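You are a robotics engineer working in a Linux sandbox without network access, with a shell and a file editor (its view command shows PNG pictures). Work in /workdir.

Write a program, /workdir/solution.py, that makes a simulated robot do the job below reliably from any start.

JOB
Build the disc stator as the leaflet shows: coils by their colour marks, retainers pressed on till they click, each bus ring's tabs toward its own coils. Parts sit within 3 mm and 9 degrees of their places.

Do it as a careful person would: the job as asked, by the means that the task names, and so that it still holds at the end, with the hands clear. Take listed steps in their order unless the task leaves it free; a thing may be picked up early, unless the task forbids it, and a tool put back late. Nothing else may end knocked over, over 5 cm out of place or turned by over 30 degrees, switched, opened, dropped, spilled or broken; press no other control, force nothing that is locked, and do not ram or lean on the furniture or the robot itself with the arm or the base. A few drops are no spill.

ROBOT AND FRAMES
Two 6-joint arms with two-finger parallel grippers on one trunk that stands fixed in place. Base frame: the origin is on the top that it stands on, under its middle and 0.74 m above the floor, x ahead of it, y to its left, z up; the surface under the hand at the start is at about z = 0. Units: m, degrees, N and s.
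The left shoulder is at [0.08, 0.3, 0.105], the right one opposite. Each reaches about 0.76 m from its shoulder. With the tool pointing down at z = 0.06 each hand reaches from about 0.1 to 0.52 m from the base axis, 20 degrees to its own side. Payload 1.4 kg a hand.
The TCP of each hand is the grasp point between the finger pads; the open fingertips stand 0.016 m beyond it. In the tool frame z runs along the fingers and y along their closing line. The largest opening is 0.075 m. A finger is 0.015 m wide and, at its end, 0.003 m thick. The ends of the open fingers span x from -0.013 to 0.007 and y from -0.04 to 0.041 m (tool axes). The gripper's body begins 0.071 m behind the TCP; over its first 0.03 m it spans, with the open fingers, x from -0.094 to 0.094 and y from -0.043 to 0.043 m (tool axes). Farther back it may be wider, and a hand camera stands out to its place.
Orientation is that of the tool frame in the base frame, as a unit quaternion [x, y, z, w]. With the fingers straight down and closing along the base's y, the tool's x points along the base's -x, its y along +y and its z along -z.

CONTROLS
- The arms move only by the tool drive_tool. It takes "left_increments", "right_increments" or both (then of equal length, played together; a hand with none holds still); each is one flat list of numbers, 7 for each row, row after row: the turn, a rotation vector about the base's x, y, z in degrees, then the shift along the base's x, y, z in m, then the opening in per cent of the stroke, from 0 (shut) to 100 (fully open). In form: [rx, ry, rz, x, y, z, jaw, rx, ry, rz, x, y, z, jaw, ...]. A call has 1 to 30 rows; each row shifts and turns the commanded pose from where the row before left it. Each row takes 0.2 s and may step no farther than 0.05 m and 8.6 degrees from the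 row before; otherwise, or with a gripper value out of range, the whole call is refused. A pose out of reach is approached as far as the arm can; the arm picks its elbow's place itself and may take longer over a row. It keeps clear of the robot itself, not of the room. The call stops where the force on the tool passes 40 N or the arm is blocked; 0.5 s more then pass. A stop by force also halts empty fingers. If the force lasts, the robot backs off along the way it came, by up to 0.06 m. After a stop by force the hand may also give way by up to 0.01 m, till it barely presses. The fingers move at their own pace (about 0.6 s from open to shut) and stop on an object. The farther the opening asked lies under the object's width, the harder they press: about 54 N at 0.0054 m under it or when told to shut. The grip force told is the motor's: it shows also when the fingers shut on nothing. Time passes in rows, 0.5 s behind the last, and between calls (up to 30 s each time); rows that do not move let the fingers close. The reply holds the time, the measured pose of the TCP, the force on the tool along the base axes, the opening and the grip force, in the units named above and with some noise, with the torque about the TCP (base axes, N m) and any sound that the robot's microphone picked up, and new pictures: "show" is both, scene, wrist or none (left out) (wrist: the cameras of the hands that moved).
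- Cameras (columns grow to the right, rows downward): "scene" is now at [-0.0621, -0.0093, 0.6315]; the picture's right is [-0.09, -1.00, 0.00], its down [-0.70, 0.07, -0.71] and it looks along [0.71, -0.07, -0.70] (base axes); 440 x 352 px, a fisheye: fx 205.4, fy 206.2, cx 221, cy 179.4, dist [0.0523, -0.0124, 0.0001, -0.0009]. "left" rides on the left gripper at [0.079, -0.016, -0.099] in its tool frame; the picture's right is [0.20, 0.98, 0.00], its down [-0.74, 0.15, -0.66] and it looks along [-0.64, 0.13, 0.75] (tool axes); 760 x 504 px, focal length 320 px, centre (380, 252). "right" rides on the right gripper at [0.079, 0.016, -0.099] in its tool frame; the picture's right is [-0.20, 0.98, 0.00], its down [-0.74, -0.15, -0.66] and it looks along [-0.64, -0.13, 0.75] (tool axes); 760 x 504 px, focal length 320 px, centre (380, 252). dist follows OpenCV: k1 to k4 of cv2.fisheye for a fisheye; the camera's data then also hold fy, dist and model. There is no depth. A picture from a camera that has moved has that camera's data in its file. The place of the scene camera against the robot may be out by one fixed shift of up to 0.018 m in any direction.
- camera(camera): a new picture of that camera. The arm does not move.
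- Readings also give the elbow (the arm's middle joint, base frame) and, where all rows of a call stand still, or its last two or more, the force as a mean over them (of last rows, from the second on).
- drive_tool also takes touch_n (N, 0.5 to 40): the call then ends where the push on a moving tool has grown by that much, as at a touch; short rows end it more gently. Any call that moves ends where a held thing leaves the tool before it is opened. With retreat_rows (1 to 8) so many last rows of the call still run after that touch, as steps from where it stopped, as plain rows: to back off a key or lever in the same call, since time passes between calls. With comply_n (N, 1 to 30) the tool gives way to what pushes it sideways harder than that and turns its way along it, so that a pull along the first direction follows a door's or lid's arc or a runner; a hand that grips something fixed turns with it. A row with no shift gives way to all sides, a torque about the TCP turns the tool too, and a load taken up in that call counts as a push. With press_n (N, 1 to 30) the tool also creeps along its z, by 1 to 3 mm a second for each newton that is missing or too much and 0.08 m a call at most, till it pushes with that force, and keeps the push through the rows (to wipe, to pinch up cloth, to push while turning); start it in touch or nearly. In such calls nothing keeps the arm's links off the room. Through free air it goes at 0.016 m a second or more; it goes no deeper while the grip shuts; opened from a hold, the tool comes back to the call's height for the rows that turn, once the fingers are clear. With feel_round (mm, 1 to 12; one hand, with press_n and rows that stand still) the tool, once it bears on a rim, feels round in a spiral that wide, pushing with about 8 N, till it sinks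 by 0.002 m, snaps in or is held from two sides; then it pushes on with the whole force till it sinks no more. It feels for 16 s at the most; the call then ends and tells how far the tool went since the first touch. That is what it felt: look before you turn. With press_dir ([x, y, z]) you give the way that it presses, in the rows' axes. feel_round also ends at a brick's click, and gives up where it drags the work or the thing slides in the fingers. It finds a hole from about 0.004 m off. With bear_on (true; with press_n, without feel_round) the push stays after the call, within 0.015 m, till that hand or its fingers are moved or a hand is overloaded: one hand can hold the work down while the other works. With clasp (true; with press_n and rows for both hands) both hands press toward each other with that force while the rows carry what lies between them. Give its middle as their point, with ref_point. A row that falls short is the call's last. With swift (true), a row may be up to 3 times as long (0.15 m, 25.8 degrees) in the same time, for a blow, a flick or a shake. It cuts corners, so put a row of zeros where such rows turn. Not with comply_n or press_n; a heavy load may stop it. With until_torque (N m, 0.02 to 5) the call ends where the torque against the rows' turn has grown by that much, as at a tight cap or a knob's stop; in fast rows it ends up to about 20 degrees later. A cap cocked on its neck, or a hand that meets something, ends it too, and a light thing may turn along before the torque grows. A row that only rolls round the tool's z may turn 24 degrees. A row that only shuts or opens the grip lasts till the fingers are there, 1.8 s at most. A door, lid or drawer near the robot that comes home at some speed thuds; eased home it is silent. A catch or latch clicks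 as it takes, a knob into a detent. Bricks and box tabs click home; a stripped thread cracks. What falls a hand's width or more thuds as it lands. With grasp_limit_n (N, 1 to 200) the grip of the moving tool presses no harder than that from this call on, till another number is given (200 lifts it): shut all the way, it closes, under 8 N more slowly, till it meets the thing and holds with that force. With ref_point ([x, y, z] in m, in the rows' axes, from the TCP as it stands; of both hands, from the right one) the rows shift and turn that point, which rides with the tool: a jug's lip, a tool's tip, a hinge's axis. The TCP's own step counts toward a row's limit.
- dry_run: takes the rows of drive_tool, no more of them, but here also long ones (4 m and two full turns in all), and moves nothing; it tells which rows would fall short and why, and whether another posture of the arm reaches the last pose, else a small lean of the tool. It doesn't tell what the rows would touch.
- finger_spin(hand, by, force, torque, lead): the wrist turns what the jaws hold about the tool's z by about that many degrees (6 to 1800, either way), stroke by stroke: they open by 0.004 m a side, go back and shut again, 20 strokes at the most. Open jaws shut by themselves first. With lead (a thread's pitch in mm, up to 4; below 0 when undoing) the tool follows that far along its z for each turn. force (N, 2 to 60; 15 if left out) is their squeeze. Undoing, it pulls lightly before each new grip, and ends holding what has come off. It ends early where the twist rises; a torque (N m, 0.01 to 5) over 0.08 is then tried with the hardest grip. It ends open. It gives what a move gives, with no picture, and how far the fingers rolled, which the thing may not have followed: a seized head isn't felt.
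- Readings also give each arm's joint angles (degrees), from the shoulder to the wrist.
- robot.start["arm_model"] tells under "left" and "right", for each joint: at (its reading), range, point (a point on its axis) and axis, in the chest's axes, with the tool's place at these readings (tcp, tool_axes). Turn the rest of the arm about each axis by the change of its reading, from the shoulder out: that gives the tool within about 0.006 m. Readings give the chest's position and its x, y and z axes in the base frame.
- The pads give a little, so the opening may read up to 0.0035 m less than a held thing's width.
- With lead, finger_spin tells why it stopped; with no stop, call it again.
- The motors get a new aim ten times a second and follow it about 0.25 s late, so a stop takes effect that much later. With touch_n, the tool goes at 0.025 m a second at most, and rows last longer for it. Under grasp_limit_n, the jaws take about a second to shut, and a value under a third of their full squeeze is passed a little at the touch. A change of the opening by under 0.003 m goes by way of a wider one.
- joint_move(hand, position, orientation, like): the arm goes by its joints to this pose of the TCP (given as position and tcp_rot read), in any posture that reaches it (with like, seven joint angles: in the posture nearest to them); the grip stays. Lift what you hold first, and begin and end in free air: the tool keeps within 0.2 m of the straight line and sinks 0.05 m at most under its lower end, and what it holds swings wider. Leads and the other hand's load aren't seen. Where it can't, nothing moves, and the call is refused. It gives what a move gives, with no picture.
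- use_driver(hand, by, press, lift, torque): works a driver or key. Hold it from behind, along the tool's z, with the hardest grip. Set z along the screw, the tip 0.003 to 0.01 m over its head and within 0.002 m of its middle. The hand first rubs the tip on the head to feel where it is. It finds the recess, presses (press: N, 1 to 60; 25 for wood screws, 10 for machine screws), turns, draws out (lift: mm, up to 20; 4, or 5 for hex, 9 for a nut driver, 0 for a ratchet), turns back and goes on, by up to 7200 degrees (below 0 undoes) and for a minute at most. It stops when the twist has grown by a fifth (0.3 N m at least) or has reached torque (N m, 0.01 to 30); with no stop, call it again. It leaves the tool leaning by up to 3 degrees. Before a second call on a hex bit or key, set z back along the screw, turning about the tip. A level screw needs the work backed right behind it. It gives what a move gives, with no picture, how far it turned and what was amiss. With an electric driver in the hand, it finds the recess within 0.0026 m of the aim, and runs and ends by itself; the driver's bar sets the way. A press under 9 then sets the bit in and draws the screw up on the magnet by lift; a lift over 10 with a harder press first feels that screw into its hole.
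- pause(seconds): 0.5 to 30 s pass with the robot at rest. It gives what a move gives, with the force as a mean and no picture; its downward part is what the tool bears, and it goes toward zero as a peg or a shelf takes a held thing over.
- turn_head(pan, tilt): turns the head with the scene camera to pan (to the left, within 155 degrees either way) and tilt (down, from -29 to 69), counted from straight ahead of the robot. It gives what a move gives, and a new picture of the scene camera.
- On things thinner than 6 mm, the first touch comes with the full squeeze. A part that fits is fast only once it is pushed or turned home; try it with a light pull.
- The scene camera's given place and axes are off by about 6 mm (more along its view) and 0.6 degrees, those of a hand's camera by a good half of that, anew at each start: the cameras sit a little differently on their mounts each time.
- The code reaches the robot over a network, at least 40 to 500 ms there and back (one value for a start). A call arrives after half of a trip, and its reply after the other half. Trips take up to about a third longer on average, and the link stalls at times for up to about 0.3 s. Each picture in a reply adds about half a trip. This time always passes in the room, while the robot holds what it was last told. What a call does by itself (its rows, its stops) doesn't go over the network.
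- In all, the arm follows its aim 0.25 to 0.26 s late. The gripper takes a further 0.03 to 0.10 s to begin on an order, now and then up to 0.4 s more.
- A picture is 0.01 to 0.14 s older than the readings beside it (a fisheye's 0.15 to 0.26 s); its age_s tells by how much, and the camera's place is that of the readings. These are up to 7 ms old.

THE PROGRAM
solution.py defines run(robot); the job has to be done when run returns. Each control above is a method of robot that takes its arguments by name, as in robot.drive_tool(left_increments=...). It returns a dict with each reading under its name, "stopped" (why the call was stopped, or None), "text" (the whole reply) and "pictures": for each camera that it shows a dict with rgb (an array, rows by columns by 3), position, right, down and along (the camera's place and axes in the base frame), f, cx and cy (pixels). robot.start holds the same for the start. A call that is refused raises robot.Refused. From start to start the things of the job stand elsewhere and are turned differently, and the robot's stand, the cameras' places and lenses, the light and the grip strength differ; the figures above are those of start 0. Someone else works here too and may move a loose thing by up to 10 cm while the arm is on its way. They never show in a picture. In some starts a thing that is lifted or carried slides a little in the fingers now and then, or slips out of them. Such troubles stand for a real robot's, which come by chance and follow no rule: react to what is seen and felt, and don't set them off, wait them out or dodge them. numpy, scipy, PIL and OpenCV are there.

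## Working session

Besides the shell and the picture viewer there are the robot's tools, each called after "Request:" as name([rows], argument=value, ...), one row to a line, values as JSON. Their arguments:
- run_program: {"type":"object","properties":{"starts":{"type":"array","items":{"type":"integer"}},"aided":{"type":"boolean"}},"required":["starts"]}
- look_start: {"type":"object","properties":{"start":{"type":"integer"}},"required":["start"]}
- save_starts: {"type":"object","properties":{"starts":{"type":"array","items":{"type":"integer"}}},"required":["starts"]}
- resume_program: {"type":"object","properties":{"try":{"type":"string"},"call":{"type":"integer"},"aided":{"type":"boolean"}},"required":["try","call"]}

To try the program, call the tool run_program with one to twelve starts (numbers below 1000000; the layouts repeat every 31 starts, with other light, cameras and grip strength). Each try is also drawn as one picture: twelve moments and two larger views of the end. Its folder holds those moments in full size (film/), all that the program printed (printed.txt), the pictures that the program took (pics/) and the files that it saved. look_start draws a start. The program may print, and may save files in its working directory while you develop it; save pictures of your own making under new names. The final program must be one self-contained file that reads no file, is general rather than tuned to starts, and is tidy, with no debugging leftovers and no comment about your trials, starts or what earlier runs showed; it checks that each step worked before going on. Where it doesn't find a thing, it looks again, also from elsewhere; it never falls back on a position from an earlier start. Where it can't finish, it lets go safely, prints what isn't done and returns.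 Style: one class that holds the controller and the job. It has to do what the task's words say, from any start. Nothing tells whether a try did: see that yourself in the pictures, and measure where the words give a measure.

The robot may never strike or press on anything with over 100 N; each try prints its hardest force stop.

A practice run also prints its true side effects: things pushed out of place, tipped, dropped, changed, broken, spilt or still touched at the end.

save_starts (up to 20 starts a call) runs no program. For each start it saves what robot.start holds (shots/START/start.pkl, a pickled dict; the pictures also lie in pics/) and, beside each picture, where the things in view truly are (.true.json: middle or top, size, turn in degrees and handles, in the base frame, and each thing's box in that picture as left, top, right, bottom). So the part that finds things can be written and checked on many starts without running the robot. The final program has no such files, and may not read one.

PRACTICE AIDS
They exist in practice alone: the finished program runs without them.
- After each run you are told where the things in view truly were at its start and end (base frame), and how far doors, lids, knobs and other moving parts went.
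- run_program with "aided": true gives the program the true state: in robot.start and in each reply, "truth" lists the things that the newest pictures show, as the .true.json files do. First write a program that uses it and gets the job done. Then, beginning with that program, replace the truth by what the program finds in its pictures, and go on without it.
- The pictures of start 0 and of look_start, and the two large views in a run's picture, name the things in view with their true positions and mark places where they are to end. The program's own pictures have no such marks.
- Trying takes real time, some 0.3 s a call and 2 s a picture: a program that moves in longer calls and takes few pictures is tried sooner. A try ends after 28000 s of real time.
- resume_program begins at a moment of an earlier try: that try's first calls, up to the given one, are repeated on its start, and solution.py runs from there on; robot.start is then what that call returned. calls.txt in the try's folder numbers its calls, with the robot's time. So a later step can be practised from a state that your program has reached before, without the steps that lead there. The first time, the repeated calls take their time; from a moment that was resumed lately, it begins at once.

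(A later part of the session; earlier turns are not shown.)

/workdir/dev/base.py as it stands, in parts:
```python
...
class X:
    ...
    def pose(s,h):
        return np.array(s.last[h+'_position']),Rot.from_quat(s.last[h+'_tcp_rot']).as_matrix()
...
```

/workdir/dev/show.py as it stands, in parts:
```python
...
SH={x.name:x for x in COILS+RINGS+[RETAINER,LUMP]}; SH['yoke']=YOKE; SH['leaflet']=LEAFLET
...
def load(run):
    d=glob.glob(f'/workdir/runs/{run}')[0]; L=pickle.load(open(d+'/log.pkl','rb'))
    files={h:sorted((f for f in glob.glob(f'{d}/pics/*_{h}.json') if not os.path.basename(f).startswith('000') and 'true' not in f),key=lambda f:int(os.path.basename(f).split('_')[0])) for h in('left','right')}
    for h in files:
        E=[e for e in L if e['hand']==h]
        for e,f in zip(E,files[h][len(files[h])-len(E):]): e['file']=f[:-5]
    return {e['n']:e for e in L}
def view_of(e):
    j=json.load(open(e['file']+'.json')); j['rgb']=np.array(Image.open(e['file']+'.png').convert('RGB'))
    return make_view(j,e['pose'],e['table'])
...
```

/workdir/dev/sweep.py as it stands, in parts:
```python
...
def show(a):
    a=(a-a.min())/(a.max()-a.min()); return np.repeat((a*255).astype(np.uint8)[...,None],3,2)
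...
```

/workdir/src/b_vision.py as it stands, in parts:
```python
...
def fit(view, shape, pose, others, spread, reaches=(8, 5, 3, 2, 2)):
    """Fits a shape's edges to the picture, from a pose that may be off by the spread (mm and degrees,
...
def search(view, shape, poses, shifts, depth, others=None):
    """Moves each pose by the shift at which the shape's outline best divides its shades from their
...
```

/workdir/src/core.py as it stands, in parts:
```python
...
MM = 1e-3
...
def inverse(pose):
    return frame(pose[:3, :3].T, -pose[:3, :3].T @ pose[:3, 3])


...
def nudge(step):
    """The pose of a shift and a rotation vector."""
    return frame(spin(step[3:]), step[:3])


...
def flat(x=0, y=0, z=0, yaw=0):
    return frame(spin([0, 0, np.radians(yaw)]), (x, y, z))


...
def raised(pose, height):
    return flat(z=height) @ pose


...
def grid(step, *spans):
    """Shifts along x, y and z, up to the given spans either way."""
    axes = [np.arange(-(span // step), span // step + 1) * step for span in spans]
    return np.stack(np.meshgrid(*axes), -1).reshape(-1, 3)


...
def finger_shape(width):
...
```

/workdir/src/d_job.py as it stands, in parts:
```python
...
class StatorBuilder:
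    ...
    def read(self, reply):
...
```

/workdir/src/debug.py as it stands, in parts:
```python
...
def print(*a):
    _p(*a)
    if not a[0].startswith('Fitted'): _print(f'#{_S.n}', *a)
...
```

```bash
cd /workdir/runs; grep -h -o "([a-z' ]* \(near\|on\) [a-z' ]*)" 0[23]*/dbg.txt | sort | uniq -c; grep -l "\(near\|on\) the robot's body)" 0[23]*/dbg.txt | tr '\n' ' '; echo; for d in $(ls -d 0[23]* | cut -c1-3 | uniq); do echo -n "$d: $(ls -d ${d}_* | wc -l) starts, "; f=$(ls -d ${d}_* | head -1); grep -c "_corner\|_tumble" $f/solution.py; done
```

```text
     14 (arm near the robot's body)
      5 (forearm on the robot's body)
     67 (hand on the robot's body)
023_start17/dbg.txt 031_start108/dbg.txt 031_start110/dbg.txt 032_start112/dbg.txt 033_start135/dbg.txt 035_start6/dbg.txt 037_start2/dbg.txt 038_start0/dbg.txt 038_start2/dbg.txt 038_start4/dbg.txt 038_start5/dbg.txt 038_start6/dbg.txt 
020: 2 starts, 0
021: 2 starts, 0
022: 1 starts, 0
023: 6 starts, 0
024: 8 starts, 0
025: 1 starts, 0
026: 4 starts, 2
027: 1 starts, 0
028: 6 starts, 2
029: 2 starts, 2
030: 12 starts, 0
031: 4 starts, 0
032: 12 starts, 0
033: 12 starts, 0
034: 4 starts, 0
035: 8 starts, 2
036: 4 starts, 0
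037: 8 starts, 2
038: 8 starts, 2
```

```bash
cd /workdir/runs; for f in 023_start17 031_start108 031_start110 032_start112 033_start135 035_start6; do echo "=== $f"; grep -B3 "\(near\|on\) the robot's body)" $f/dbg.txt | grep -v "yoke \[" | cut -c1-260 | head -12; done
```

```text
=== 023_start17
  #415 CHECK 0.32 0.88 80 [-0.02  0.08  0.32  0.13 -0.09  0.4 ] 
Fitted a red bus ring.
#415 t=556.9 choose right yellow bus ring [ 176.3 -314.2    1.1   44.6    1.8] pitch -16 w 0.044 cost 19.5 cpu 0.4
  #417 {} F [-0.6, -0.2, -0.6] z 0.0986 w 0.0749 stops so far: 1 | stopped in row 19 (right hand): the arm was blocked (arm near the robot's body); the commanded pose is now the measured one
=== 031_start108
  #508 CHECK 2.18 0.88 106 [ 0.61 -0.66  2.18 -0.02 -0.37 -0.3 ] 
Fitted a yellow bus ring.
#510 t=864.0 choose right blue bus ring [ 145.6 -215.3    4.2  111.6    0.8] pitch 12 w 0.044 cost 7.9 cpu 0.3
  #511 {} F [-0.6, -1.1, 0.3] z 0.0941 w 0.0746 stops so far: 1 | stopped in row 13 (right hand): the arm was blocked (arm near the robot's body); the commanded pose is now the measured one
=== 031_start110
Fitted a red coil.
#119 DRY  body; short by 0.017 m and 0.0 degrees; no clear posture reaches the last pose from here; it does with the tool turned by [-14.0, -6.0, 0.0] degrees about the base axes)
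#120 t=167.8 choose left yellow coil [ 48.8 463.4  15.7 -62.8   1. ] pitch -0 w 0.033 cost 0.8 cpu 0.1
  #121 {} F [0.3, -0.9, -0.6] z 0.0892 w 0.0751 stops so far: 1 | stopped in row 20 (left hand): the arm was blocked (arm near the robot's body); the commanded pose is now the measured one
=== 032_start112
  #103 CHECK -0.02 0.89 86 [-0.26 -0.01 -0.02  0.07  0.12  0.12] 
Fitted a red coil.
#104 t=136.5 choose left red coil [ 78.9 151.8  13.8 -81.8   0.1] pitch -0 w 0.033 cost 1.0 cpu 0.1
  #105 {} F [0.0, 0.5, -0.1] z 0.0926 w 0.0748 stops so far: 1 | stopped in row 30 (left hand): the arm was blocked (arm near the robot's body); the commanded pose is now the measured one
=== 033_start135
#538 t=781.2 choose right blue bus ring [  95.4 -201.6    4.7    8.7    0.4] pitch -38 w 0.044 cost 28.7 cpu 0.8
  #539 {} F [-0.1, 0.2, 2.4] z 0.0696 w 0.0744 stops so far: 2
  #540 refind [  95.8 -201.2    5.5    8.3    0.6] tool [  99.4 -200.2   58.1 -144.2  142. ] cpu 0.1
  #541 {} F [1.6, 0.8, -0.3] z 0.0685 w 0.0574 stops so far: 3 | stopped in row 3 (right hand): the arm was blocked (hand on the robot's body); the commanded pose is now the measured one
--
  #653 {} F [2.8, -0.7, 0.7] z 0.0629 w 0.0558 stops so far: 4
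  #654 {'touch_n': 10} F [0.9, 0.6, 0.0] z 0.0626 w 0.0557 right hand out of reach, approached as far as the arm can: row 2 (row 2: the arm would meet the robot's body; short by 0.005 m and 0.0 degrees) | stops so far: 5 | stopped in row 2 (right hand): the ar
  #655 refind [  94.9 -200.5    5.7    8.6    0.3] tool [ 104.2 -202.1   51.4 -143.4  141.9] cpu 0.1
  #656 {'touch_n': 12} F [0.7, -1.0, -1.2] z 0.0567 w 0.0576 stops so far: 6 | stopped in row 13 (right hand): the arm was blocked (hand on the robot's body); the commanded pose is now the measured one
  #657 refind [  95.1 -200.2    5.7    8.9    0.3] tool [ 101.2 -204.6   45.4 -143.4  140.2] cpu 0.1
  #658 {'touch_n': 12} F [0.0, -1.2, -0.1] z 0.0567 w 0.0576 stops so far: 7 | stopped in row 6 (right hand): the arm was blocked (hand on the robot's body); the commanded pose is now the measured one
  #659 refind [  95.1 -200.5    5.7    8.9    0.3] tool [ 101.2 -205.    45.5 -143.4  140.6] cpu 0.1
=== 035_start6
  #102 refind [ 89.4 132.6  10.7  20.1   0.6] tool [ 90.1 123.6  64.2  99.7 144.5] cpu 0.3
  #104 {'touch_n': 4} F [-0.8, 0.8, -0.4] z 0.0296 w 0.0 stopped in row 15 (left hand): TOUCH
  #105 {'press_n': 3, 'press_dir': [0, 0, -1]} F [2.8, -16.7, 17.0] z 0.0282 w 0.0 left hand out of reach, approached as far as the arm can: row 17 (row 17: the arm would meet the robot's body; short by 0.003 m and 0.0 degrees)
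  #106 {} F [2.1, -7.9, 8.2] z 0.0287 w 0.0 stops so far: 1 | stopped in row 1 (left hand): the arm was blocked (hand on the robot's body); the commanded pose is now the measured one
```

```bash
cd /workdir; grep -n "" runs/038_start3/dbg.txt | awk '/CORNERED/{f=1} f' | grep -v DRY | cut -c1-220 | sed -n 16,75p
```

```text
114:    blue bus ring[ 167.8 -233.6    1.    97.3    1.2] r 126 
115:    retainer[ 152.2 -318.9   15.7    6.8    0. ] r 94
120:#196 t=407.1 choose left red coil [159.8 298.9  15.1  58.1   0.2] pitch -38 w 0.033 cost 26.3 cpu 0.5
121:  #198 refind [160.4 297.7  15.2  57.8   0.3] tool [164.6 296.   69.3 147.7 141.9] cpu 0.2
122:  #201 refind [160.8 298.3  14.7  58.    0.4] tool [164.4 295.5  31.2 148.  141.9] cpu 0.2
123:  #204 held [-0.01  0.09  0.33  0.07 -0.08 -0.13] 1.00 68 w 0.0325 
124:#204 set down
125:  spot [ 170.   550.    11.6 -113.7    0. ] -> [ 170.   550.    11.6 -113.7    0. ] pitch -38 cost 1.1 cpu 0.2
126:  #208 held [-0.01 -0.01  0.13  0.06 -0.02  0.02] 0.99 67 w 0.0325 
127:  #210 {'touch_n': 4} F [0.4, 1.1, 0.6] z 0.0352 w 0.0325 stopped in row 9 (left hand): TOUCH
133:#220 t=451.0 choose left red coil [ 170.9  549.    15.6 -112.5    0.1] pitch 0 w 0.033 cost 0.9 cpu 0.4
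134:    #222 notice cpu 0.8 +unknown thing[184.7 764.1  16.    0.    0. ]
135:  #222 refind [ 173.3  550.3   15.7 -112.6    0.5] tool [172.2 548.2  69.3 -22.8 179.6] cpu 0.8
136:  #225 refind [ 173.4  550.2   15.7 -112.9    1.5] tool [174.3 547.8  33.  -22.5 179.6] cpu 0.1
137:  #228 held [-0.07  0.21  0.01 -0.08  0.01  0.26] 0.96 74 w 0.0323 
138:#228 insert left seat [51.2  0.  23.7  0.   0. ] held [ -0.    1.2  17.2  90.1 178.9]
139:  #230 held [0. 0. 0. 0. 0. 0.] 0.55 47 w 0.0323 NOT SEEN
140:Planning afresh for a red coil: it is not made out in the fingers.
141:#230 insert left seat [51.2  0.  23.7  0.   0. ] held [ -0.    1.2  17.2  90.1 178.9]
142:  #232 held [-0.3   4.55  0.89  1.47 -0.95 -1.8 ] 0.58 50 w 0.0323 
143:     #232 yoke [323.7 129.9  -0.4  89.9   0.1] 1.00 216/1.00 216 ERR [ 0.23  6.16 34.95  1.29 -0.96 -1.77]  cpu 0.0
144:  #233 {'touch_n': 12} F [-1.2, 0.1, 1.1] z 0.0699 w 0.0323 stopped in row 10 (left hand): TOUCH
145:  #234 held [ 0.47 -4.69 -5.24 -4.28  0.59  1.86] 0.83 64 w 0.0323 
146:     #234 yoke [323.9 129.6  -0.4  89.9   0. ] 1.00 207/1.00 208 ERR [ 1.8  -3.79 25.8  -4.11  0.33  0.98]  cpu 0.0
147:  #236 held [-0.06  0.07  0.09  0.05  0.07 -0.04] 0.88 68 w 0.0323 
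148:     #236 yoke [323.1 129.7  -0.3  89.9   0.2] 1.00 222/1.00 223 ERR [ 0.4  -1.68 24.72 -0.41  0.05  0.59]  cpu 0.0
149:  #238 held [-0.03  0.02  0.02  0.16  0.03 -0.03] 0.87 67 w 0.0323 
150:     #238 yoke [322.5 128.9  -0.2  89.7   0.2] 1.00 222/1.00 223 ERR [ 0.19 -1.76 25.82  0.02 -0.    0.29]  cpu 0.0
151:  #240 held [ 0.    0.    0.04 -0.09  0.   -0.03] 0.84 65 w 0.0323 
152:     #240 yoke [322.7 129.3  -0.2  89.8   0.2] 1.00 230/1.00 230 ERR [-0.05 -0.33 25.32  0.17  0.24 -0.11]  cpu 0.0
153:  #241 {'touch_n': 6} F [-0.2, -0.1, 0.0] z 0.0449 w 0.0323 stopped in row 12 (left hand): TOUCH
154:  #242 held [ 0.04 -0.08  0.02 -0.17  0.01  0.21] 0.87 67 w 0.0323 
155:     #242 yoke [323.  129.7  -0.4  89.8   0.2] 0.99 241/0.99 241 ERR [ 0.18  0.3  -0.06 -0.01  0.29  0.05]  cpu 0.0
156:  #245 CHECK -0.08 0.78 76 [ 0.13 -0.03 -0.08  1.24  0.52  0.2 ] 
157:Fitted a red coil.
163:#250 NO HOLD
165:#252 DRAG red coil [120.3 223.4  14.5 108.4   1.1] ('left', '[129.6 206.4  27.5 120.  150. ]', 'pitch -30', array([179.38, 112.97])) cpu 2.6
166:     #254 yoke [322.7 129.6   0.   89.8   0.1] 1.00 33  NOT SEEN cpu 0.0
167:    #254 notice cpu 0.3 -unknown thing[467.5 194.1  16.    0.    0. ] +blue coil[460.7 187.4  17.4  91.4   1.6]
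168:  #254 refind [121.7 222.5  15.8 108.1   0.5] tool [142.8 179.5  80.1 119.4 149.9] cpu 0.3
169:  #256 {'touch_n': 4} F [-0.4, 0.5, -0.5] z 0.0486 w 0.0001 stopped in row 20 (left hand): TOUCH
170:#260 look [170.  130.   11.6 108.4   0. ] 0 red coil
171:#263 CHECK inf 0.46 6 [ 0.15 -0.08  0.53  0.01  0.05  0.51] 
172:survey
173:  #265 look [117.7 225.6  12.    0.    0. ] 0 None
174:  #265 look [  90.6 -433.8   12.     0.     0. ] 0 None
175:    #268 notice cpu 0.2 -unknown thing[ 348.2 -509.5   16.     0.     0. ]
176:leaflet [551.2 193.2   0.    0.4   0. ] 
177:    yellow coil[ 509.5  473.    14.2 -116.2    1.3] 
178:    retainer[181.3 -23.8   1.9 -10.7   0.4] 
179:    retainer[397.6 -47.    1.8   1.8   0.7] 
180:    retainer[ 367.8 -152.     2.7   -0.3    0.9] 
181:    blue bus ring[ 167.8 -233.6    1.    97.3    1.2] 
182:    yellow coil[325.8 412.8  13.3 -52.4   0.8] 
183:    unknown thing[184.7 764.1  16.    0.    0. ] 
184:    blue coil[231.9 468.6  13.2 -71.3   1.3] 
185:    retainer[254.3 -16.5   6.7   9.4   0.6] 
186:    retainer[344.7 -72.6   8.   -0.4   0.8] 
187:    blue coil[466.4 189.4  16.3  91.8   0.7] 
188:    yellow bus ring[ 253.6 -391.2   -3.   152.6    2.6] 
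```

```bash
cd /workdir; grep -n "yoke \[" runs/038_start3/dbg.txt | awk '{print $2,$4,$5,$6,$7,$8}' | awk 'NR%3==0' | head -60; python3 dev/show.py 038_start3 90 228 230 232 234 2>&1 | tail -4
```

```text
#157 [321.7 129.6 -0.8 89.9 0.2]
#236 [323.1 129.7 -0.3 89.9 0.2]
#242 [323. 129.7 -0.4 89.8 0.2]
#373 [344. 113.4 0.4 101.9 0.3]
#379 [344. 113.4 0.5 101.9 0.3]
#399 [345. 113.5 0.8 101.9 0.3]
#417 [343.7 112.7 0.3 101.6 0.2]
#423 [344.1 113.4 -0.1 101.8 0.1]
#441 [344.7 113.3 0.6 102. 0.2]
#447 [343.5 112.5 1.1 101.7 0.1]
#468 [343. 112.9 -0.1 101.7 0.1]
#474 [343.5 113.5 -0.5 101.8 0.2]
#504 [343.3 113.1 -0.1 101.6 0.3]
#543 [343.9 113.3 -0.1 101.8 0.3]
#581 [343.1 111.6 0.1 101.6 0.4]
#620 [343.9 113.1 1.2 102.1 0.2]
#655 [343.2 112.8 0.2 100.8 0.6]
#710 [343.5 113. -0.4 101.8 0.1]
#743 [338.8 108.6 -5.1 101.7 1.
#771 [344.2 113.2 0.9 101.8 0.3]
#777 [343.9 112.7 0.8 101.8 0.2]
#799 [345.5 112.3 1.6 101. 0.3]
#805 [344.3 113.1 1.5 101.1 0.3]
#825 [341.3 114.8 1.4 101.1 0.3]
#831 [342.9 113.6 1. 100.8 0.3]
228 [('red coil', 0.96, 74)]
230 [('red coil', 0.55, 47), ('red coil', 0.53, 48)]
232 [('red coil', 0.58, 50), ('red coil', 0.55, 50), ('yoke', 1.0, 216)]
234 [('red coil', 0.83, 64), ('yoke', 1.0, 208)]
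```

View /workdir/view/a.png

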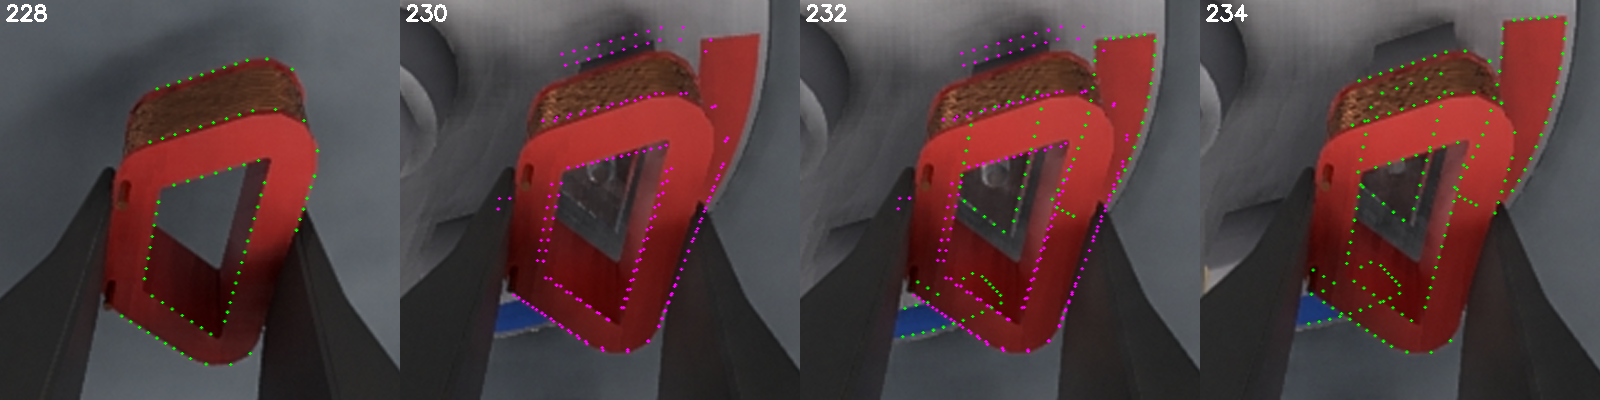

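```bash
cd /workdir; cat > dev/t_slide.py <<'EOF'
import sys; sys.argv=['x']
exec(open('/workdir/dev/show.py').read().split("if __name__")[0])
rows=[]
for d in sorted(glob.glob('/workdir/runs/0[23]*_start*')):
    if not os.path.exists(d+'/log.pkl') or d.split('/')[-1]<'023': continue
    try: L=pickle.load(open(d+'/log.pkl','rb'))
    except Exception as e: print(d,e); continue
    for a,b in zip(L,L[1:]):
        if a.get('held') and b.get('held') and a['hand']==b['hand'] and a['held'][0]==b['held'][0] and abs(a['width']-b['width'])<0.004 and b['n']-a['n']<8:
            p,q=a['held'][1],b['held'][1]
            sh=(q-p)[:3,3]*1e3; r=np.degrees(Rotation.from_matrix(q[:3,:3]@p[:3,:3].T).as_rotvec())
            if np.linalg.norm(sh)>1.5 or np.abs(r).max()>3: rows.append((d.split('/')[-1],a['n'],a['held'][0],round(a['width']*1e3),sh.round(1),r.round(1)))
for r in rows: print(*r)
pickle.dump(rows,open('/tmp/slides.pkl','wb'))
EOF
python3 dev/t_slide.py | cut -c1-120 | tail -120
```

```text
023_start17 466 blue bus ring 42 [-1.1 -0.1 -1.2] [ 0.2 -0.3  0.1]
023_start21 156 red coil 56 [ 1.3  0.3 -1.9] [-2.6 -5.3 -1.5]
023_start25 217 blue coil 32 [-1.4  0.1 -1.4] [-0.3 -0.1  0.1]
024_start54 90 red coil 33 [ 0.  -0.   3.1] [ 0.4 -2.6 -0.1]
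024_start58 201 blue coil 32 [-1.1 -0.1  1. ] [0.7 0.1 0. ]
026_start12 413 retainer 27 [ 1.4  0.5 -2.4] [ 0.4  3.5 -0.1]
026_start12 482 retainer 26 [-6.2 -1.6 12.1] [-0.3  2.6  0.3]
026_start12 591 red bus ring 43 [-1.6  0.  -0.9] [-0.1  0.1 -0.4]
026_start20 464 retainer 27 [ 0.9  0.1 -0.6] [-0.6 -6.8  0.5]
026_start7 147 red coil 32 [-1.1  0.1 -1.2] [-0.4 -0.   0.1]
028_start12 432 retainer 27 [ 2.1  0.3 -4.8] [-1.9  1.2  0.9]
028_start12 606 retainer 27 [-5.   0.9  9.7] [ 0.5 12.2 -0.9]
028_start12 609 retainer 27 [-7.1  2.7 10.4] [ 0.6  2.4 -1.7]
028_start3 556 retainer 27 [-0.9  0.6  1.8] [-1.6 -0.9  1.5]
028_start3 661 retainer 27 [ 4.3  0.2 -2.6] [-8.3 26.8 -3. ]
028_start3 664 retainer 27 [-2.  -0.4 -0.3] [  2.7 -26.2   7.5]
028_start5 439 retainer 27 [-1.4 -0.2 -0.7] [ 0.1  0.  -0. ]
028_start5 554 retainer 27 [-1.2  0.9  1.3] [-0.1 -4.1  2.2]
028_start5 557 retainer 27 [ 5.7 -1.3 -5.1] [-6.  20.9 -0.9]
028_start5 647 retainer 27 [-1.7  0.5  0.9] [2.2 1.2 2.7]
028_start7 537 retainer 27 [-7.1  1.2 11.8] [ 1.4 13.7 -2.1]
029_start3 239 yellow coil 32 [-1.   0.  -1.3] [-0.4  0.2  0.1]
029_start5 194 red coil 32 [-1.5 -0.1 -1.1] [-0.  -0.1  0.1]
031_start102 104 red coil 32 [ 1.2 -0.2  1.5] [-0.4 -0.7 -0.6]
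031_start106 316 retainer 27 [-0.2  0.1  0.3] [-0.2  0.1  3.4]
031_start108 88 red coil 32 [ 0.7 -0.2  1.3] [ 0.2 -0.1  0.7]
031_start108 142 yellow coil 32 [-0.5 -0.2  4.6] [ 0.7 -3.3  0.6]
031_start108 420 retainer 27 [ 1.3 -0.4 -2.5] [ 1.   4.5 -1.1]
031_start108 527 blue bus ring 43 [-1.8 -0.  -1.1] [0. 0. 0.]
031_start110 213 blue coil 32 [-0.  -0.1  4.4] [ 0.6 -0.9  0.1]
032_start113 371 retainer 27 [ 2.5 -0.7 -3.9] [ 0.1  4.7 -0.5]
032_start113 422 red bus ring 42 [-1.1 -0.1 -1.3] [ 0.1 -0.5 -0.7]
032_start114 130 yellow coil 32 [-0.3 -0.   4.2] [ 0.2 -2.7  0.1]
032_start116 406 retainer 27 [-0.2  0.6  1.3] [-3.8 -0.6 -0.5]
032_start116 409 retainer 27 [-2.7  0.5  2.1] [ -1.3 -20.2  -3.2]
032_start117 74 red coil 32 [-1.5 -0.  -0.5] [-0.3  0.4  0.3]
032_start117 144 yellow coil 32 [ 0.5 -0.1  2.4] [ 0.5 -3.3  0.1]
032_start117 164 blue coil 32 [ 0.3 -0.1  4. ] [ 0.6 -1.5  0.2]
032_start118 376 retainer 27 [ 1.8 -1.  -2.7] [-2.9  7.   0.5]
032_start121 105 red coil 32 [-1.3  0.  -1.1] [-0.1  0.1 -0. ]
033_start124 103 red coil 32 [-0.9  0.1 -1.3] [-0.5 -0.3  0.1]
033_start124 124 red coil 32 [-0.3 -0.   4.2] [ 0.3 -2.   0.3]
033_start124 234 yellow coil 32 [-0.3  0.   6.7] [-0.3 -4.6 -0.2]
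033_start125 195 blue coil 32 [ 0.7 -0.1  1.4] [-0.4 -0.4 -0.4]
033_start126 510 blue bus ring 43 [0.  0.1 0.4] [-0.   5.7  0.3]
033_start128 379 retainer 27 [ 1.9  0.4 -3.5] [-0.3  4.3  1.1]
033_start129 105 red coil 33 [3.1 0.8 2.7] [ -4.8 -15.4   0.4]
033_start129 108 red coil 33 [-3.4 -0.7  0.8] [ 4.5 13.4 -0.2]
033_start133 124 red coil 32 [ 0.3 -0.2  3.7] [ 0.6 -0.8  0.6]
033_start133 165 yellow coil 33 [-0.1 -0.   3. ] [ 0.3 -2.4  0.2]
033_start133 202 blue coil 32 [ 2.6 -0.1 -0.4] [-0.1  0.5 -0.1]
035_start1 397 retainer 27 [-1.5 -0.3 -0.8] [-0.1  0.   0. ]
035_start2 526 yellow bus ring 43 [1.4 0.1 0.7] [-0.  0. -0.]
035_start2 560 blue bus ring 42 [-0.1  0.1  0.6] [-0.2  5.7 -0. ]
035_start3 231 red coil 33 [1.3 1.1 5.6] [ -5.6 -21.8  -0.1]
035_start3 234 red coil 33 [-1.9 -1.   0.6] [ 5.3 18.6  0.2]
035_start3 342 blue coil 32 [ 1.  -0.1  1.1] [-0.5 -0.7 -0.4]
035_start5 91 red bus ring 42 [-1.6  0.1  2. ] [ 0.3 -0.3  0.4]
037_start0 440 red bus ring 43 [-1.8 -0.  -1.1] [-0.1 -0.   0. ]
037_start3 164 yellow coil 32 [-1.1  0.1 -1.3] [-0.2  0.1  0.2]
037_start3 389 retainer 27 [-1.2 -0.6  1.8] [-0.8 -0.9 -0.4]
037_start3 397 retainer 27 [ 2.5  0.7 -4.4] [-0.6  5.2  0.4]
037_start4 170 yellow coil 32 [-1.1 -0.  -1.2] [-0.3 -0.1 -0.2]
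037_start4 422 retainer 26 [ 2.1 -0.7 -3.6] [1.6 4.7 0.7]
037_start5 319 blue coil 32 [ 0.2 -0.1  3.5] [ 0.  -3.  -0.3]
037_start6 191 yellow coil 32 [-0.2  0.   5.8] [-0.1 -3.1 -0.4]
038_start2 249 red coil 32 [0.1 0.1 3.7] [-0.6 -1.2  0.2]
038_start2 271 yellow coil 32 [0.6 0.  3.9] [-0.2 -1.9  0.2]
038_start2 336 yellow coil 32 [-3.2  0.2  7.4] [-0.2 -5.1 -0.4]
038_start2 338 yellow coil 32 [ 2.9 -0.1 -3.5] [-0.   3.3  0.5]
038_start2 706 retainer 27 [-0.7 -0.3  2.6] [ 4.6  6.3 -1.7]
038_start3 232 red coil 32 [ 4.6 -0.3 -0.8] [-1.   1.5  1.8]
038_start3 234 red coil 32 [-4.7  0.4  5.3] [ 0.7 -4.3 -1.8]
038_start3 415 yellow coil 32 [-1.1  0.1 -1.6] [-0.4  0.  -0.1]
038_start3 441 blue coil 32 [-0.1 -0.1  4.7] [ 0.8 -2.2 -0.3]
038_start5 143 retainer 27 [-1.5 -0.2 -0.6] [ 0.   0.2 -0. ]
038_start5 391 blue coil 32 [-0.3  0.   4.8] [ 0.3 -3.2  0. ]
038_start5 639 retainer 27 [-4.4 -1.4  7.4] [  0.8 -38.2   1. ]
038_start5 643 retainer 27 [ 5.1  1.8 -7.2] [-8.3 -7.8  6.4]
038_start5 646 retainer 27 [-2.9 -1.1  2.4] [-2.2 29.   0.7]
038_start6 366 blue coil 32 [-0.3  0.1  3.7] [-0.7 -3.6 -0.2]
038_start6 370 blue coil 32 [-1.1  0.5  1.3] [-1.4 -1.4  0.1]
038_start6 374 blue coil 32 [ 1.4 -0.4 -1.7] [ 0.5  1.9 -0.3]
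038_start6 514 retainer 27 [-1.1  0.4 -1.1] [-0.2 -0.   0.1]
038_start7 380 red coil 56 [1.3 1.  5.4] [-0.4 16.9  0.2]
038_start7 771 retainer 27 [-1.   0.2  1.7] [-1.6 -1.9  1.4]
038_start7 832 retainer 27 [-4.  -1.4  7.3] [  0.6 -30.9  -1.5]
```

```bash
cd /workdir; cat > dev/t_held.py <<'EOF'
import sys; A=sys.argv[1:]; sys.argv=['x']
exec(open('/workdir/dev/show.py').read().split("if __name__")[0])
from multiprocessing import Pool
def old(view,tool,shape,pose,fingers):
    tip = flat(z=0.012)
    turns = [tool @ tip @ nudge([0, 0, 0, 0, pivot, 0]) @ inverse(tip) @ pose for pivot in np.radians(np.arange(-42, 43, 6))]
    shifts = grid(1.5 * MM, 12 * MM, 1.5 * MM, 12 * MM) @ tool[:3, :3].T
    return [fit(view, shape, p, fingers, (5, 5, 5, 10, 10, 10)) for _, p in search(view, shape, turns, shifts, 1.2 * MM, fingers)[:4]]
def extra(view,tool,shape,pose,fingers):
    return [fit(view, shape, raised(tool@pose,-s*MM), fingers, (1, 1, 2, 2, 2, 2),(5,3,2,2)) for s in (2.5,5,7.5)]
def job(d):
    out=[]
    try: L=load(d)
    except Exception as e: return out
    ns=sorted(L)
    for i,n in enumerate(ns[:-1]):
        e=L[n]
        if not e.get('held') or 'file' not in e: continue
        lg=[l for l in e['log'] if l[0]==e['held'][0]]
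        if not lg or lg[0][3]>=0.85: continue
        v=view_of(e); shape=SH[e['held'][0]]; pose=e['held'][1]; tool=e['tool']; F=[(finger_shape(e['width']),tool)]
        f0=fit(v,shape,tool@pose,F,(0.7,0.7,0.7,1,1,2))
        if f0.share>=0.8: continue
        key=lambda r:r.count*r.share
        o=max(old(v,tool,shape,pose,F),key=key); x=max(extra(v,tool,shape,pose,F),key=key)
        def ch(r):
            q=inverse(tool)@r.pose
            return '%.2f %3d'%(r.share,r.count)+str(np.r_[(q-pose)[:3,3]*1e3,np.degrees(Rotation.from_matrix(q[:3,:3]@pose[:3,:3].T).as_rotvec())].round(0).astype(int))
        out.append(f"{d} {n} {shape.name[:9]:9} first {ch(f0)} old {ch(o)} new {ch(x)} {'<<<' if key(x)>1.1*max(key(o),key(f0)) else ''}")
    return out
ds=[os.path.basename(d) for d in sorted(glob.glob('/workdir/runs/03[1-8]_start*'))]
with Pool(4) as p:
    for o in p.imap(job,ds):
        for l in o: print(l)
EOF
nproc; time python3 dev/t_held.py > /tmp/held.txt; wc -l /tmp/held.txt; cut -c1-175 /tmp/held.txt | grep -v "first 0.7[5-9]" | head -90
```

```text
2
370 /tmp/held.txt
031_start102 292 blue coil first 0.74  58[0 0 0 0 0 0] old 0.76  59[ 0  0 -1  0  0  0] new 0.77  60[0 0 0 0 0 0] 
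031_start102 564 red bus r first 0.69  92[0 0 0 0 0 0] old 0.70  95[ 0  0 -1  0  0  0] new 0.68  91[0 0 0 0 0 0] 
031_start102 609 yellow bu first 0.73  95[0 0 0 0 0 0] old 0.76 100[0 0 0 0 0 0] new 0.75  98[0 0 0 0 0 0] 
031_start106 158 yellow co first 0.62  49[ 0  0  0 -1  0  0] old 0.57  45[-1  0  0 -2  0 -1] new 0.63  50[-1  0  0 -1  0  0] 
031_start106 316 retainer  first 0.70  47[0 0 0 0 0 0] old 0.76  55[0 0 0 0 0 3] new 0.72  49[0 0 1 0 0 0] 
031_start106 448 red bus r first 0.69  92[0 0 0 0 0 1] old 0.70  93[ 1  0 -1  0  0  1] new 0.69  92[0 0 0 0 0 1] 
031_start106 490 yellow bu first 0.74  96[0 0 0 0 0 0] old 0.75  97[0 0 0 0 0 0] new 0.75  97[0 0 0 0 0 0] 
031_start106 516 blue bus  first 0.72  93[0 0 0 0 0 0] old 0.73  94[-1  0  2  0 -1  0] new 0.72  93[-1  0  1  0 -1  0] 
031_start108 142 yellow co first 0.43  36[ 1 -1  1  0  0 -1] old 0.91  72[ 0  0  5  1 -3  1] new 0.93  74[ 0  0  4  0 -3  0] 
031_start108 200 blue coil first 0.73  57[0 0 0 0 0 0] old 0.72  56[ 1  0 -1  0  1  0] new 0.74  58[0 0 0 0 0 0] 
031_start108 420 retainer  first 0.69  59[0 0 0 0 0 0] old 0.70  61[ 1  0 -3  1  4 -1] new 0.68  58[0 0 0 0 0 0] 
031_start108 478 red bus r first 0.80 107[0 0 0 0 0 0] old 0.82 111[ 1  0 -1  0  0  0] new 0.80 107[0 0 0 0 0 0] 
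031_start108 480 red bus r first 0.61  83[ 0  0  0  0  0 -1] old 0.64  87[ 1  0 -1  0  0 -1] new 0.61  83[ 0  0  0  0  0 -1] 
031_start108 531 blue bus  first 0.68  92[0 0 0 0 0 0] old 0.69  92[-1  0  1  0  0  1] new 0.69  93[ 0  0  0  0  0 -1] 
031_start108 533 blue bus  first 0.71  95[0 0 0 0 0 0] old 0.70  95[ 1  0 -1  0  1 -2] new 0.67  90[ 0  0  0  0  0 -1] 
031_start108 535 blue bus  first 0.55  74[0 0 0 0 0 0] old 0.55  73[ 0  0  0  0  0 -2] new 0.56  75[ 0  0  0  0  0 -2] 
031_start108 539 blue bus  first 0.73  99[0 0 0 0 0 0] old 0.74 100[ 0  0 -1  0  0 -1] new 0.73  99[0 0 0 0 0 0] 
031_start108 541 blue bus  first 0.55  74[ 0  0  0  0  0 -1] old 0.56  75[ 0  0  0  0  0 -2] new 0.54  72[ 0  0  0  0  0 -1] 
031_start110 213 blue coil first 0.22  17[0 0 0 0 0 0] old 0.70  54[ 0  0  4  1 -1  0] new 0.71  55[ 0  0  4  0 -1  0] 
031_start110 215 blue coil first 0.73  56[0 0 0 0 0 0] old 0.74  57[0 0 0 0 0 0] new 0.74  56[0 0 0 0 0 0] 
031_start110 491 red bus r first 0.64  86[0 0 0 0 0 0] old 0.66  88[ 0  0 -1  0  0  0] new 0.64  86[0 0 0 0 0 0] 
032_start112 502 red bus r first 0.55  72[0 0 0 0 0 0] old 0.54  71[0 0 0 1 0 1] new 0.55  72[0 0 0 1 0 1] 
032_start112 512 red bus r first 0.58  77[0 0 0 0 0 0] old 0.59  78[0 0 0 1 0 0] new 0.58  76[0 0 0 0 0 0] 
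032_start112 533 yellow bu first 0.73  95[0 0 0 0 0 0] old 0.76  99[ 0  0 -1  0  0  0] new 0.74  97[0 0 0 0 0 0] 
032_start113 371 retainer  first 0.73  59[0 0 0 0 0 0] old 0.78  69[ 3 -1 -4  0  5  0] new 0.73  59[0 0 0 0 0 0] 
032_start113 450 red bus r first 0.64  84[ 0  0  0  0  0 -1] old 0.64  85[ 0  0  0  0  0 -1] new 0.63  82[ 0  0  0  0  0 -1] 
032_start113 500 yellow bu first 0.73  96[0 0 0 0 0 0] old 0.75  98[0 0 0 0 0 0] new 0.74  97[0 0 0 0 0 0] 
032_start114 130 yellow co first 0.50  40[1 0 1 0 0 0] old 0.92  72[ 0  0  4  0 -3  0] new 0.97  76[ 0  0  4  0 -2  0] <<<
032_start114 179 blue coil first 0.80  63[0 0 0 0 0 0] old 0.80  63[0 0 0 0 0 0] new 0.78  62[0 0 0 0 0 0] 
032_start114 463 red bus r first 0.62  81[0 0 0 0 0 0] old 0.64  83[0 0 0 1 0 0] new 0.63  82[0 0 0 0 0 0] 
032_start115 198 blue coil first 0.67  52[0 0 0 0 0 0] old 0.73  66[ 0  0 -1 -1  1  0] new 0.68  54[0 0 0 0 0 0] 
032_start115 426 red bus r first 0.62  80[ 0  0  0  0  0 -1] old 0.65  86[ 1  0 -2  0  0 -1] new 0.64  82[ 0  0 -1  0  0 -1] 
032_start115 448 yellow bu first 0.68  91[0 0 0 0 0 0] old 0.70  93[0 0 0 0 0 0] new 0.68  91[0 0 0 0 0 0] 
032_start116 138 yellow co first 0.72  55[0 0 0 0 0 0] old 0.79  61[-1  0  1 -1 -1  0] new 0.83  64[-1  0  1 -1 -1  0] <<<
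032_start116 194 blue coil first 0.72  54[0 0 0 0 0 0] old 0.72  55[ 1  0 -2  0  1 -1] new 0.72  54[0 0 0 0 0 0] 
032_start116 386 retainer  first 0.68  60[0 0 0 0 0 0] old 0.55  54[  3  -1  -2   0 -11   2] new 0.68  59[0 0 0 0 0 0] 
032_start116 406 retainer  first 0.74  39[0 0 0 0 0 0] old 0.95  56[ 0  1  1 -4 -1  0] new 0.81  44[-1  0  2  0 -1  0] 
032_start116 409 retainer  first 0.69  41[0 0 0 0 0 0] old 0.83  58[ -3   1   2  -1 -20  -3] new 0.68  41[-1  0  1  0 -1  0] 
032_start116 483 red bus r first 0.61  82[0 0 0 0 0 0] old 0.62  84[0 0 0 0 0 0] new 0.62  83[0 0 0 0 0 0] 
032_start116 528 yellow bu first 0.70  93[0 0 0 0 0 0] old 0.73  96[0 0 0 0 0 0] new 0.73  96[0 0 0 0 0 0] 
032_start117 144 yellow co first 0.73  59[ 1  0  1  0 -1  0] old 0.96  78[ 0  0  2  0 -3  0] new 0.94  76[ 1  0  2  0 -3  0] 
032_start117 164 blue coil first 0.51  43[ 1 -1  1  0  0 -1] old 0.93  75[ 0  0  4  1 -1  0] new 0.94  75[ 0  0  4  0 -1  0] 
032_start117 183 blue coil first 0.73  57[0 0 0 0 0 0] old 0.76  59[0 0 0 0 0 0] new 0.77  60[0 0 0 0 0 0] 
032_start117 416 red bus r first 0.57  78[0 0 0 0 0 0] old 0.59  81[0 0 0 0 1 1] new 0.59  81[0 0 0 0 0 0] 
032_start117 549 blue bus  first 0.68  91[0 0 0 0 0 0] old 0.72  96[0 0 1 0 0 0] new 0.69  92[0 0 0 0 0 0] 
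032_start118 239 blue coil first 0.65  51[0 0 0 0 0 0] old 0.66  50[ 0  0 -1  0  1 -1] new 0.66  52[-1  0  0  0  1  0] 
032_start118 311 retainer  first 0.80  55[0 0 0 0 0 0] old 0.90  69[ 2  0 -3  0  1  4] new 0.80  55[0 0 0 0 0 0] 
032_start118 376 retainer  first 0.72  50[0 0 0 0 0 0] old 0.71  61[ 2 -1 -3 -3  7  1] new 0.75  52[0 0 1 0 0 0] 
032_start118 537 red bus r first 0.62  80[0 0 0 0 0 0] old 0.64  84[ 1  0 -2  0  0  0] new 0.62  80[0 0 0 0 0 0] 
032_start118 587 blue bus  first 0.74  99[0 0 0 0 0 0] old 0.74  99[0 0 0 0 0 0] new 0.74  98[0 0 0 0 0 0] 
032_start119 440 red bus r first 0.66  90[ 0  0  0  0  0 -1] old 0.65  89[ 0  0 -1  0  0 -1] new 0.67  92[ 0  0  0  0  0 -1] 
032_start120 417 red bus r first 0.61  81[0 0 0 0 0 0] old 0.64  84[0 0 0 0 0 0] new 0.60  79[0 0 0 0 0 0] 
032_start120 440 yellow bu first 0.80 106[0 0 0 0 0 0] old 0.80 106[0 0 0 0 0 0] new 0.80 106[0 0 0 0 0 0] 
032_start121 464 red bus r first 0.64  86[0 0 0 0 0 0] old 0.65  86[0 0 0 0 0 1] new 0.63  84[0 0 0 0 0 1] 
032_start122 183 yellow co first 0.74  57[0 0 0 0 0 0] old 0.86  66[-1  1  1 -1 -1  0] new 0.78  60[-1  0  1  0 -1  0] 
032_start122 443 red bus r first 0.59  79[0 0 0 0 0 1] old 0.60  80[0 0 0 0 0 1] new 0.59  79[0 0 0 0 0 1] 
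032_start123 466 red bus r first 0.71  91[0 0 0 0 0 0] old 0.72  93[ 0  0  0  0 -1  0] new 0.74  96[-1  0  1  0 -1  0] 
033_start124 124 red coil  first 0.53  41[ 1  0  1  0 -1 -1] old 0.95  73[ 0  0  4  0 -2  0] new 0.95  73[ 0  0  4  0 -2  0] 
033_start124 234 yellow co first 0.15  14[ 0 -1  0  0  0  1] old 0.88  71[ 0  0  7  0 -5  0] new 0.89  72[ 0  0  7 -1 -4  0] 
033_start124 413 retainer  first 0.80  59[-1  0  0  0  0  0] old 0.86  69[ 0  0 -2 -1  6  0] new 0.82  60[-1  0  0  0  1  0] 
033_start124 477 red bus r first 0.56  74[0 0 0 0 0 0] old 0.57  75[0 0 0 1 0 1] new 0.55  72[0 0 0 0 0 0] 
033_start124 530 blue bus  first 0.74  98[0 0 0 0 0 0] old 0.74  99[-1  0  1  0 -1  0] new 0.74  98[0 0 1 0 0 0] 
033_start125 450 red bus r first 0.80 105[0 0 0 0 0 0] old 0.80 105[0 0 0 0 0 0] new 0.80 105[0 0 1 0 0 0] 
033_start125 452 red bus r first 0.63  82[0 0 0 0 0 0] old 0.66  88[ 1  0 -1  0  0  0] new 0.63  82[0 0 0 0 0 0] 
033_start126 459 red bus r first 0.57  75[0 0 0 0 0 0] old 0.59  78[0 0 0 0 0 0] new 0.58  76[0 0 0 0 0 0] 
033_start126 510 blue bus  first 0.40  51[0 0 0 0 1 0] old 0.92 108[0 0 0 0 6 0] new 0.40  51[1 0 1 0 1 0] 
033_start126 540 blue bus  first 0.74  97[0 0 0 0 0 0] old 0.78 102[0 0 0 0 0 0] new 0.76 100[0 0 0 0 0 0] 
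033_start127 438 red bus r first 0.64  86[0 0 0 0 0 0] old 0.65  88[0 0 0 0 0 0] new 0.64  87[0 0 0 0 0 0] 
033_start128 379 retainer  first 0.74  65[0 0 0 0 0 0] old 0.80  74[ 2  0 -3  0  4  1] new 0.74  65[0 0 0 0 0 0] 
033_start128 495 red bus r first 0.57  77[0 0 0 0 0 0] old 0.60  80[0 0 0 0 0 1] new 0.60  80[0 0 1 0 0 1] 
033_start129 105 red coil  first 0.54  42[1 0 1 0 0 1] old 0.62  51[  3   1   3  -5 -15   0] new 0.86  66[ 0  0  4  0 -2  0] <<<
033_start129 108 red coil  first 0.63  52[0 0 0 0 0 0] old 0.92  72[-3 -1  1  4 13  0] new 0.64  51[ 0  0  1  0 -1  0] 
033_start129 480 red bus r first 0.60  81[0 0 0 0 0 1] old 0.61  82[0 0 0 1 0 1] new 0.60  81[0 0 0 0 0 1] 
033_start130 489 red bus r first 0.57  77[0 0 0 0 0 0] old 0.63  86[ 1  0 -1  1  0  0] new 0.58  78[0 0 0 0 0 0] 
033_start130 512 yellow bu first 0.73  96[0 0 0 0 0 0] old 0.73  95[0 0 0 0 0 0] new 0.72  94[0 0 0 0 0 0] 
033_start130 528 blue bus  first 0.74  97[0 0 0 0 0 0] old 0.75  99[ 0  0  1  0 -1  0] new 0.74  98[ 0  0  1  0 -1  0] 
033_start130 530 blue bus  first 0.67  89[0 0 0 0 0 0] old 0.65  85[0 0 0 1 0 0] new 0.68  89[0 0 1 0 0 0] 
033_start130 532 blue bus  first 0.64  84[0 0 0 0 0 0] old 0.61  80[ 0  0 -1  1  0  0] new 0.63  83[0 0 0 0 0 0] 
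033_start130 534 blue bus  first 0.65  85[0 0 0 0 0 0] old 0.65  85[0 0 0 0 0 0] new 0.65  84[-1  0  1  0  0  0] 
033_start130 536 blue bus  first 0.56  74[0 0 0 0 0 0] old 0.60  78[-1  0  1 -1 -1  0] new 0.58  76[-1  0  1  0 -1  0] 
033_start131 112 red coil  first 0.21  17[0 0 0 0 0 0] old 0.78  62[ 3  0  1 -1  0  0] new 0.78  62[ 2  0  3 -1 -1  0] 
033_start131 248 blue coil first 0.71  54[0 0 0 0 0 0] old 0.75  56[ 0  0 -1  1  2  0] new 0.69  54[0 0 0 0 0 0] 
033_start131 487 red bus r first 0.66  86[ 0  0  0  0  0 -1] old 0.68  88[ 1  0 -1  1  0 -1] new 0.65  84[0 0 0 1 0 0] 
033_start131 619 blue bus  first 0.80 105[0 0 0 0 0 0] old 0.81 106[0 0 0 0 0 0] new 0.82 107[0 0 1 0 0 0] 
033_start132 193 blue coil first 0.70  55[0 0 0 0 0 0] old 0.67  52[ 0  0  0  0  1 -1] new 0.70  55[0 0 0 0 0 0] 
033_start132 459 red bus r first 0.62  81[ 0  0  0  0  0 -1] old 0.63  84[ 1  0 -1  0  0 -1] new 0.62  81[ 0  0  0  0  0 -1] 
033_start132 483 yellow bu first 0.74  98[0 0 0 0 0 0] old 0.75 100[0 0 0 0 0 0] new 0.73  97[0 0 0 0 0 0] 
033_start133 124 red coil  first 0.55  42[1 0 1 0 0 1] old 0.90  70[ 0  0  4  1 -1  1] new 0.90  70[ 0  0  4  0 -1  0] 
033_start133 165 yellow co first 0.72  57[1 0 1 0 0 0] old 1.00  79[ 0  0  3  0 -2  0] new 1.00  79[ 0  0  3  0 -2  0] 
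033_start133 202 blue coil first 0.72  56[1 0 1 0 0 0] old 0.95  74[3 0 0 0 1 0] new 0.73  56[ 1  0  2  0 -2  0] 
real	0m37.813s
user	1m6.563s
sys	0m1.888s
```

```bash
cd /workdir; grep "<<<" /tmp/held.txt | cut -c1-175; echo; python3 - <<'EOF'
import re,numpy as np
for l in open('/tmp/held.txt'):
    m=re.findall(r'(\d\.\d\d) +(\d+)\[([^\]]*)\]',l)
    (s0,c0,p0),(s1,c1,p1),(s2,c2,p2)=[(float(a),int(b),np.array(c.split(),float)) for a,b,c in m]
    if s0<0.75 and s1*c1>s0*c0 and (np.abs(p1-p0)[:3].max()>=2 or np.abs(p1-p0)[3:].max()>=4) and s1<s0+0.2: print(l.rstrip()[:170])
EOF
grep -c "not made out" runs/0[23]*/dbg.txt | grep -v ":0"
```

```text
031_start108 88 red coil  first 0.76  59[1 0 1 0 0 1] old 0.69  48[  3   1   2  -6 -18   0] new 0.87  68[ 0  0  3  0 -2  0] <<<
032_start114 130 yellow co first 0.50  40[1 0 1 0 0 0] old 0.92  72[ 0  0  4  0 -3  0] new 0.97  76[ 0  0  4  0 -2  0] <<<
032_start116 138 yellow co first 0.72  55[0 0 0 0 0 0] old 0.79  61[-1  0  1 -1 -1  0] new 0.83  64[-1  0  1 -1 -1  0] <<<
032_start118 400 retainer  first 0.78  57[0 0 0 0 0 0] old 0.79  58[0 0 1 0 0 2] new 0.84  61[0 0 1 0 0 0] <<<
033_start129 105 red coil  first 0.54  42[1 0 1 0 0 1] old 0.62  51[  3   1   3  -5 -15   0] new 0.86  66[ 0  0  4  0 -2  0] <<<
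035_start3 231 red coil  first 0.37  29[1 0 0 0 0 0] old 0.69  49[  1   1   6  -6 -22   0] new 0.83  64[ 0  0  5  1 -1  0] <<<
035_start7 232 blue coil first 0.78  61[0 0 0 0 1 0] old 0.78  61[0 0 0 0 1 0] new 0.83  65[0 0 1 0 0 0] <<<
038_start2 249 red coil  first 0.61  48[ 1  0  1  0 -1  1] old 0.84  65[ 0  0  4 -1 -1  0] new 0.88  69[ 0  0  4 -1 -1  0] <<<
038_start2 336 yellow co first 0.59  47[ 1  0  1  0 -1  1] old 0.67  51[-3  0  7  0 -5  0] new 0.92  72[ 0  0  4  0 -1  0] <<<
038_start3 230 red coil  first 0.29  22[ 1 -1  0  0  0 -1] old 0.55  47[ 5  0 -1 -1  2  2] new 0.82  63[ 0  0  5  0 -2  0] <<<
038_start3 232 red coil  first 0.31  24[ 1 -1  1  0  0 -1] old 0.58  50[ 5  0 -1 -1  1  2] new 0.83  64[ 0  0  4 -1 -2  0] <<<
038_start6 621 retainer  first 0.79  42[0 0 0 0 0 0] old 0.72  52[-3 -1  4 -4 39 -4] new 0.96  50[-3 -1  4  0  0  0] <<<
038_start7 472 blue coil first 0.76  59[0 0 0 0 0 0] old 0.75  58[-2  0  2  0 -1 -1] new 0.79  62[-1  0  1  0  0 -1] <<<

031_start106 516 blue bus  first 0.72  93[0 0 0 0 0 0] old 0.73  94[-1  0  2  0 -1  0] new 0.72  93[-1  0  1  0 -1  0]
031_start108 420 retainer  first 0.69  59[0 0 0 0 0 0] old 0.70  61[ 1  0 -3  1  4 -1] new 0.68  58[0 0 0 0 0 0]
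032_start113 371 retainer  first 0.73  59[0 0 0 0 0 0] old 0.78  69[ 3 -1 -4  0  5  0] new 0.73  59[0 0 0 0 0 0]
032_start115 426 red bus r first 0.62  80[ 0  0  0  0  0 -1] old 0.65  86[ 1  0 -2  0  0 -1] new 0.64  82[ 0  0 -1  0  0 -1]
032_start116 194 blue coil first 0.72  54[0 0 0 0 0 0] old 0.72  55[ 1  0 -2  0  1 -1] new 0.72  54[0 0 0 0 0 0]
032_start116 409 retainer  first 0.69  41[0 0 0 0 0 0] old 0.83  58[ -3   1   2  -1 -20  -3] new 0.68  41[-1  0  1  0 -1  0]
032_start118 376 retainer  first 0.72  50[0 0 0 0 0 0] old 0.71  61[ 2 -1 -3 -3  7  1] new 0.75  52[0 0 1 0 0 0]
032_start118 537 red bus r first 0.62  80[0 0 0 0 0 0] old 0.64  84[ 1  0 -2  0  0  0] new 0.62  80[0 0 0 0 0 0]
033_start128 379 retainer  first 0.74  65[0 0 0 0 0 0] old 0.80  74[ 2  0 -3  0  4  1] new 0.74  65[0 0 0 0 0 0]
033_start129 105 red coil  first 0.54  42[1 0 1 0 0 1] old 0.62  51[  3   1   3  -5 -15   0] new 0.86  66[ 0  0  4  0 -2  0] <<<
035_start4 436 retainer  first 0.64  55[0 0 0 0 0 0] old 0.64  58[ 2  1 -2  0  1  0] new 0.38  35[ 2  0  4 -1  1  0]
035_start5 91 red bus r first 0.52  63[0 0 0 0 0 1] old 0.55  67[-2  0  2  0  0  0] new 0.25  32[5 0 6 0 1 0]
037_start3 389 retainer  first 0.74  65[0 0 0 0 0 0] old 0.78  67[-1 -1  2 -1 -1  0] new 0.75  65[0 0 0 0 0 0]
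037_start3 397 retainer  first 0.69  60[0 0 0 0 0 0] old 0.70  64[ 2  1 -4 -1  5  0] new 0.67  58[0 0 0 0 0 0]
037_start4 422 retainer  first 0.72  56[0 0 0 0 0 0] old 0.74  64[ 2 -1 -4  2  5  1] new 0.73  57[0 0 0 0 0 0]
037_start5 184 yellow co first 0.74  58[0 0 0 0 0 0] old 0.86  68[-2  0  1 -1 -1  0] new 0.86  67[-1  0  1 -1 -1  0]
037_start5 257 yellow co first 0.71  55[0 0 0 0 0 0] old 0.74  58[-1  0  2 -1 -1  0] new 0.73  57[-1  0  1  0 -1  0]
038_start2 336 yellow co first 0.59  47[ 1  0  1  0 -1  1] old 0.67  51[-3  0  7  0 -5  0] new 0.92  72[ 0  0  4  0 -1  0] <<<
038_start5 375 yellow co first 0.71  57[0 0 0 0 0 0] old 0.74  58[-2  0  2 -1 -1  0] new 0.69  54[-1  0  1  0  0  0]
038_start5 639 retainer  first 0.69  38[0 0 0 0 0 0] old 0.82  58[ -4  -1   7   1 -38   1] new 0.87  46[-2  0  4  0 -1  0]
038_start5 643 retainer  first 0.69  49[0 0 0 0 0 0] old 0.77  62[ 5  2 -7 -8 -8  6] new 0.75  55[-1  0  1  0  0  0]
038_start6 374 blue coil first 0.72  57[0 0 0 0 0 0] old 0.78  62[ 1  0 -2  1  2  0] new 0.73  57[0 0 1 0 0 0]
038_start7 832 retainer  first 0.68  40[0 0 0 0 0 0] old 0.82  66[ -4  -1   7   1 -31  -2] new 0.97  56[-2  0  4  0  0  0]
runs/031_start108/dbg.txt:1
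runs/032_start112/dbg.txt:1
runs/038_start3/dbg.txt:1
```

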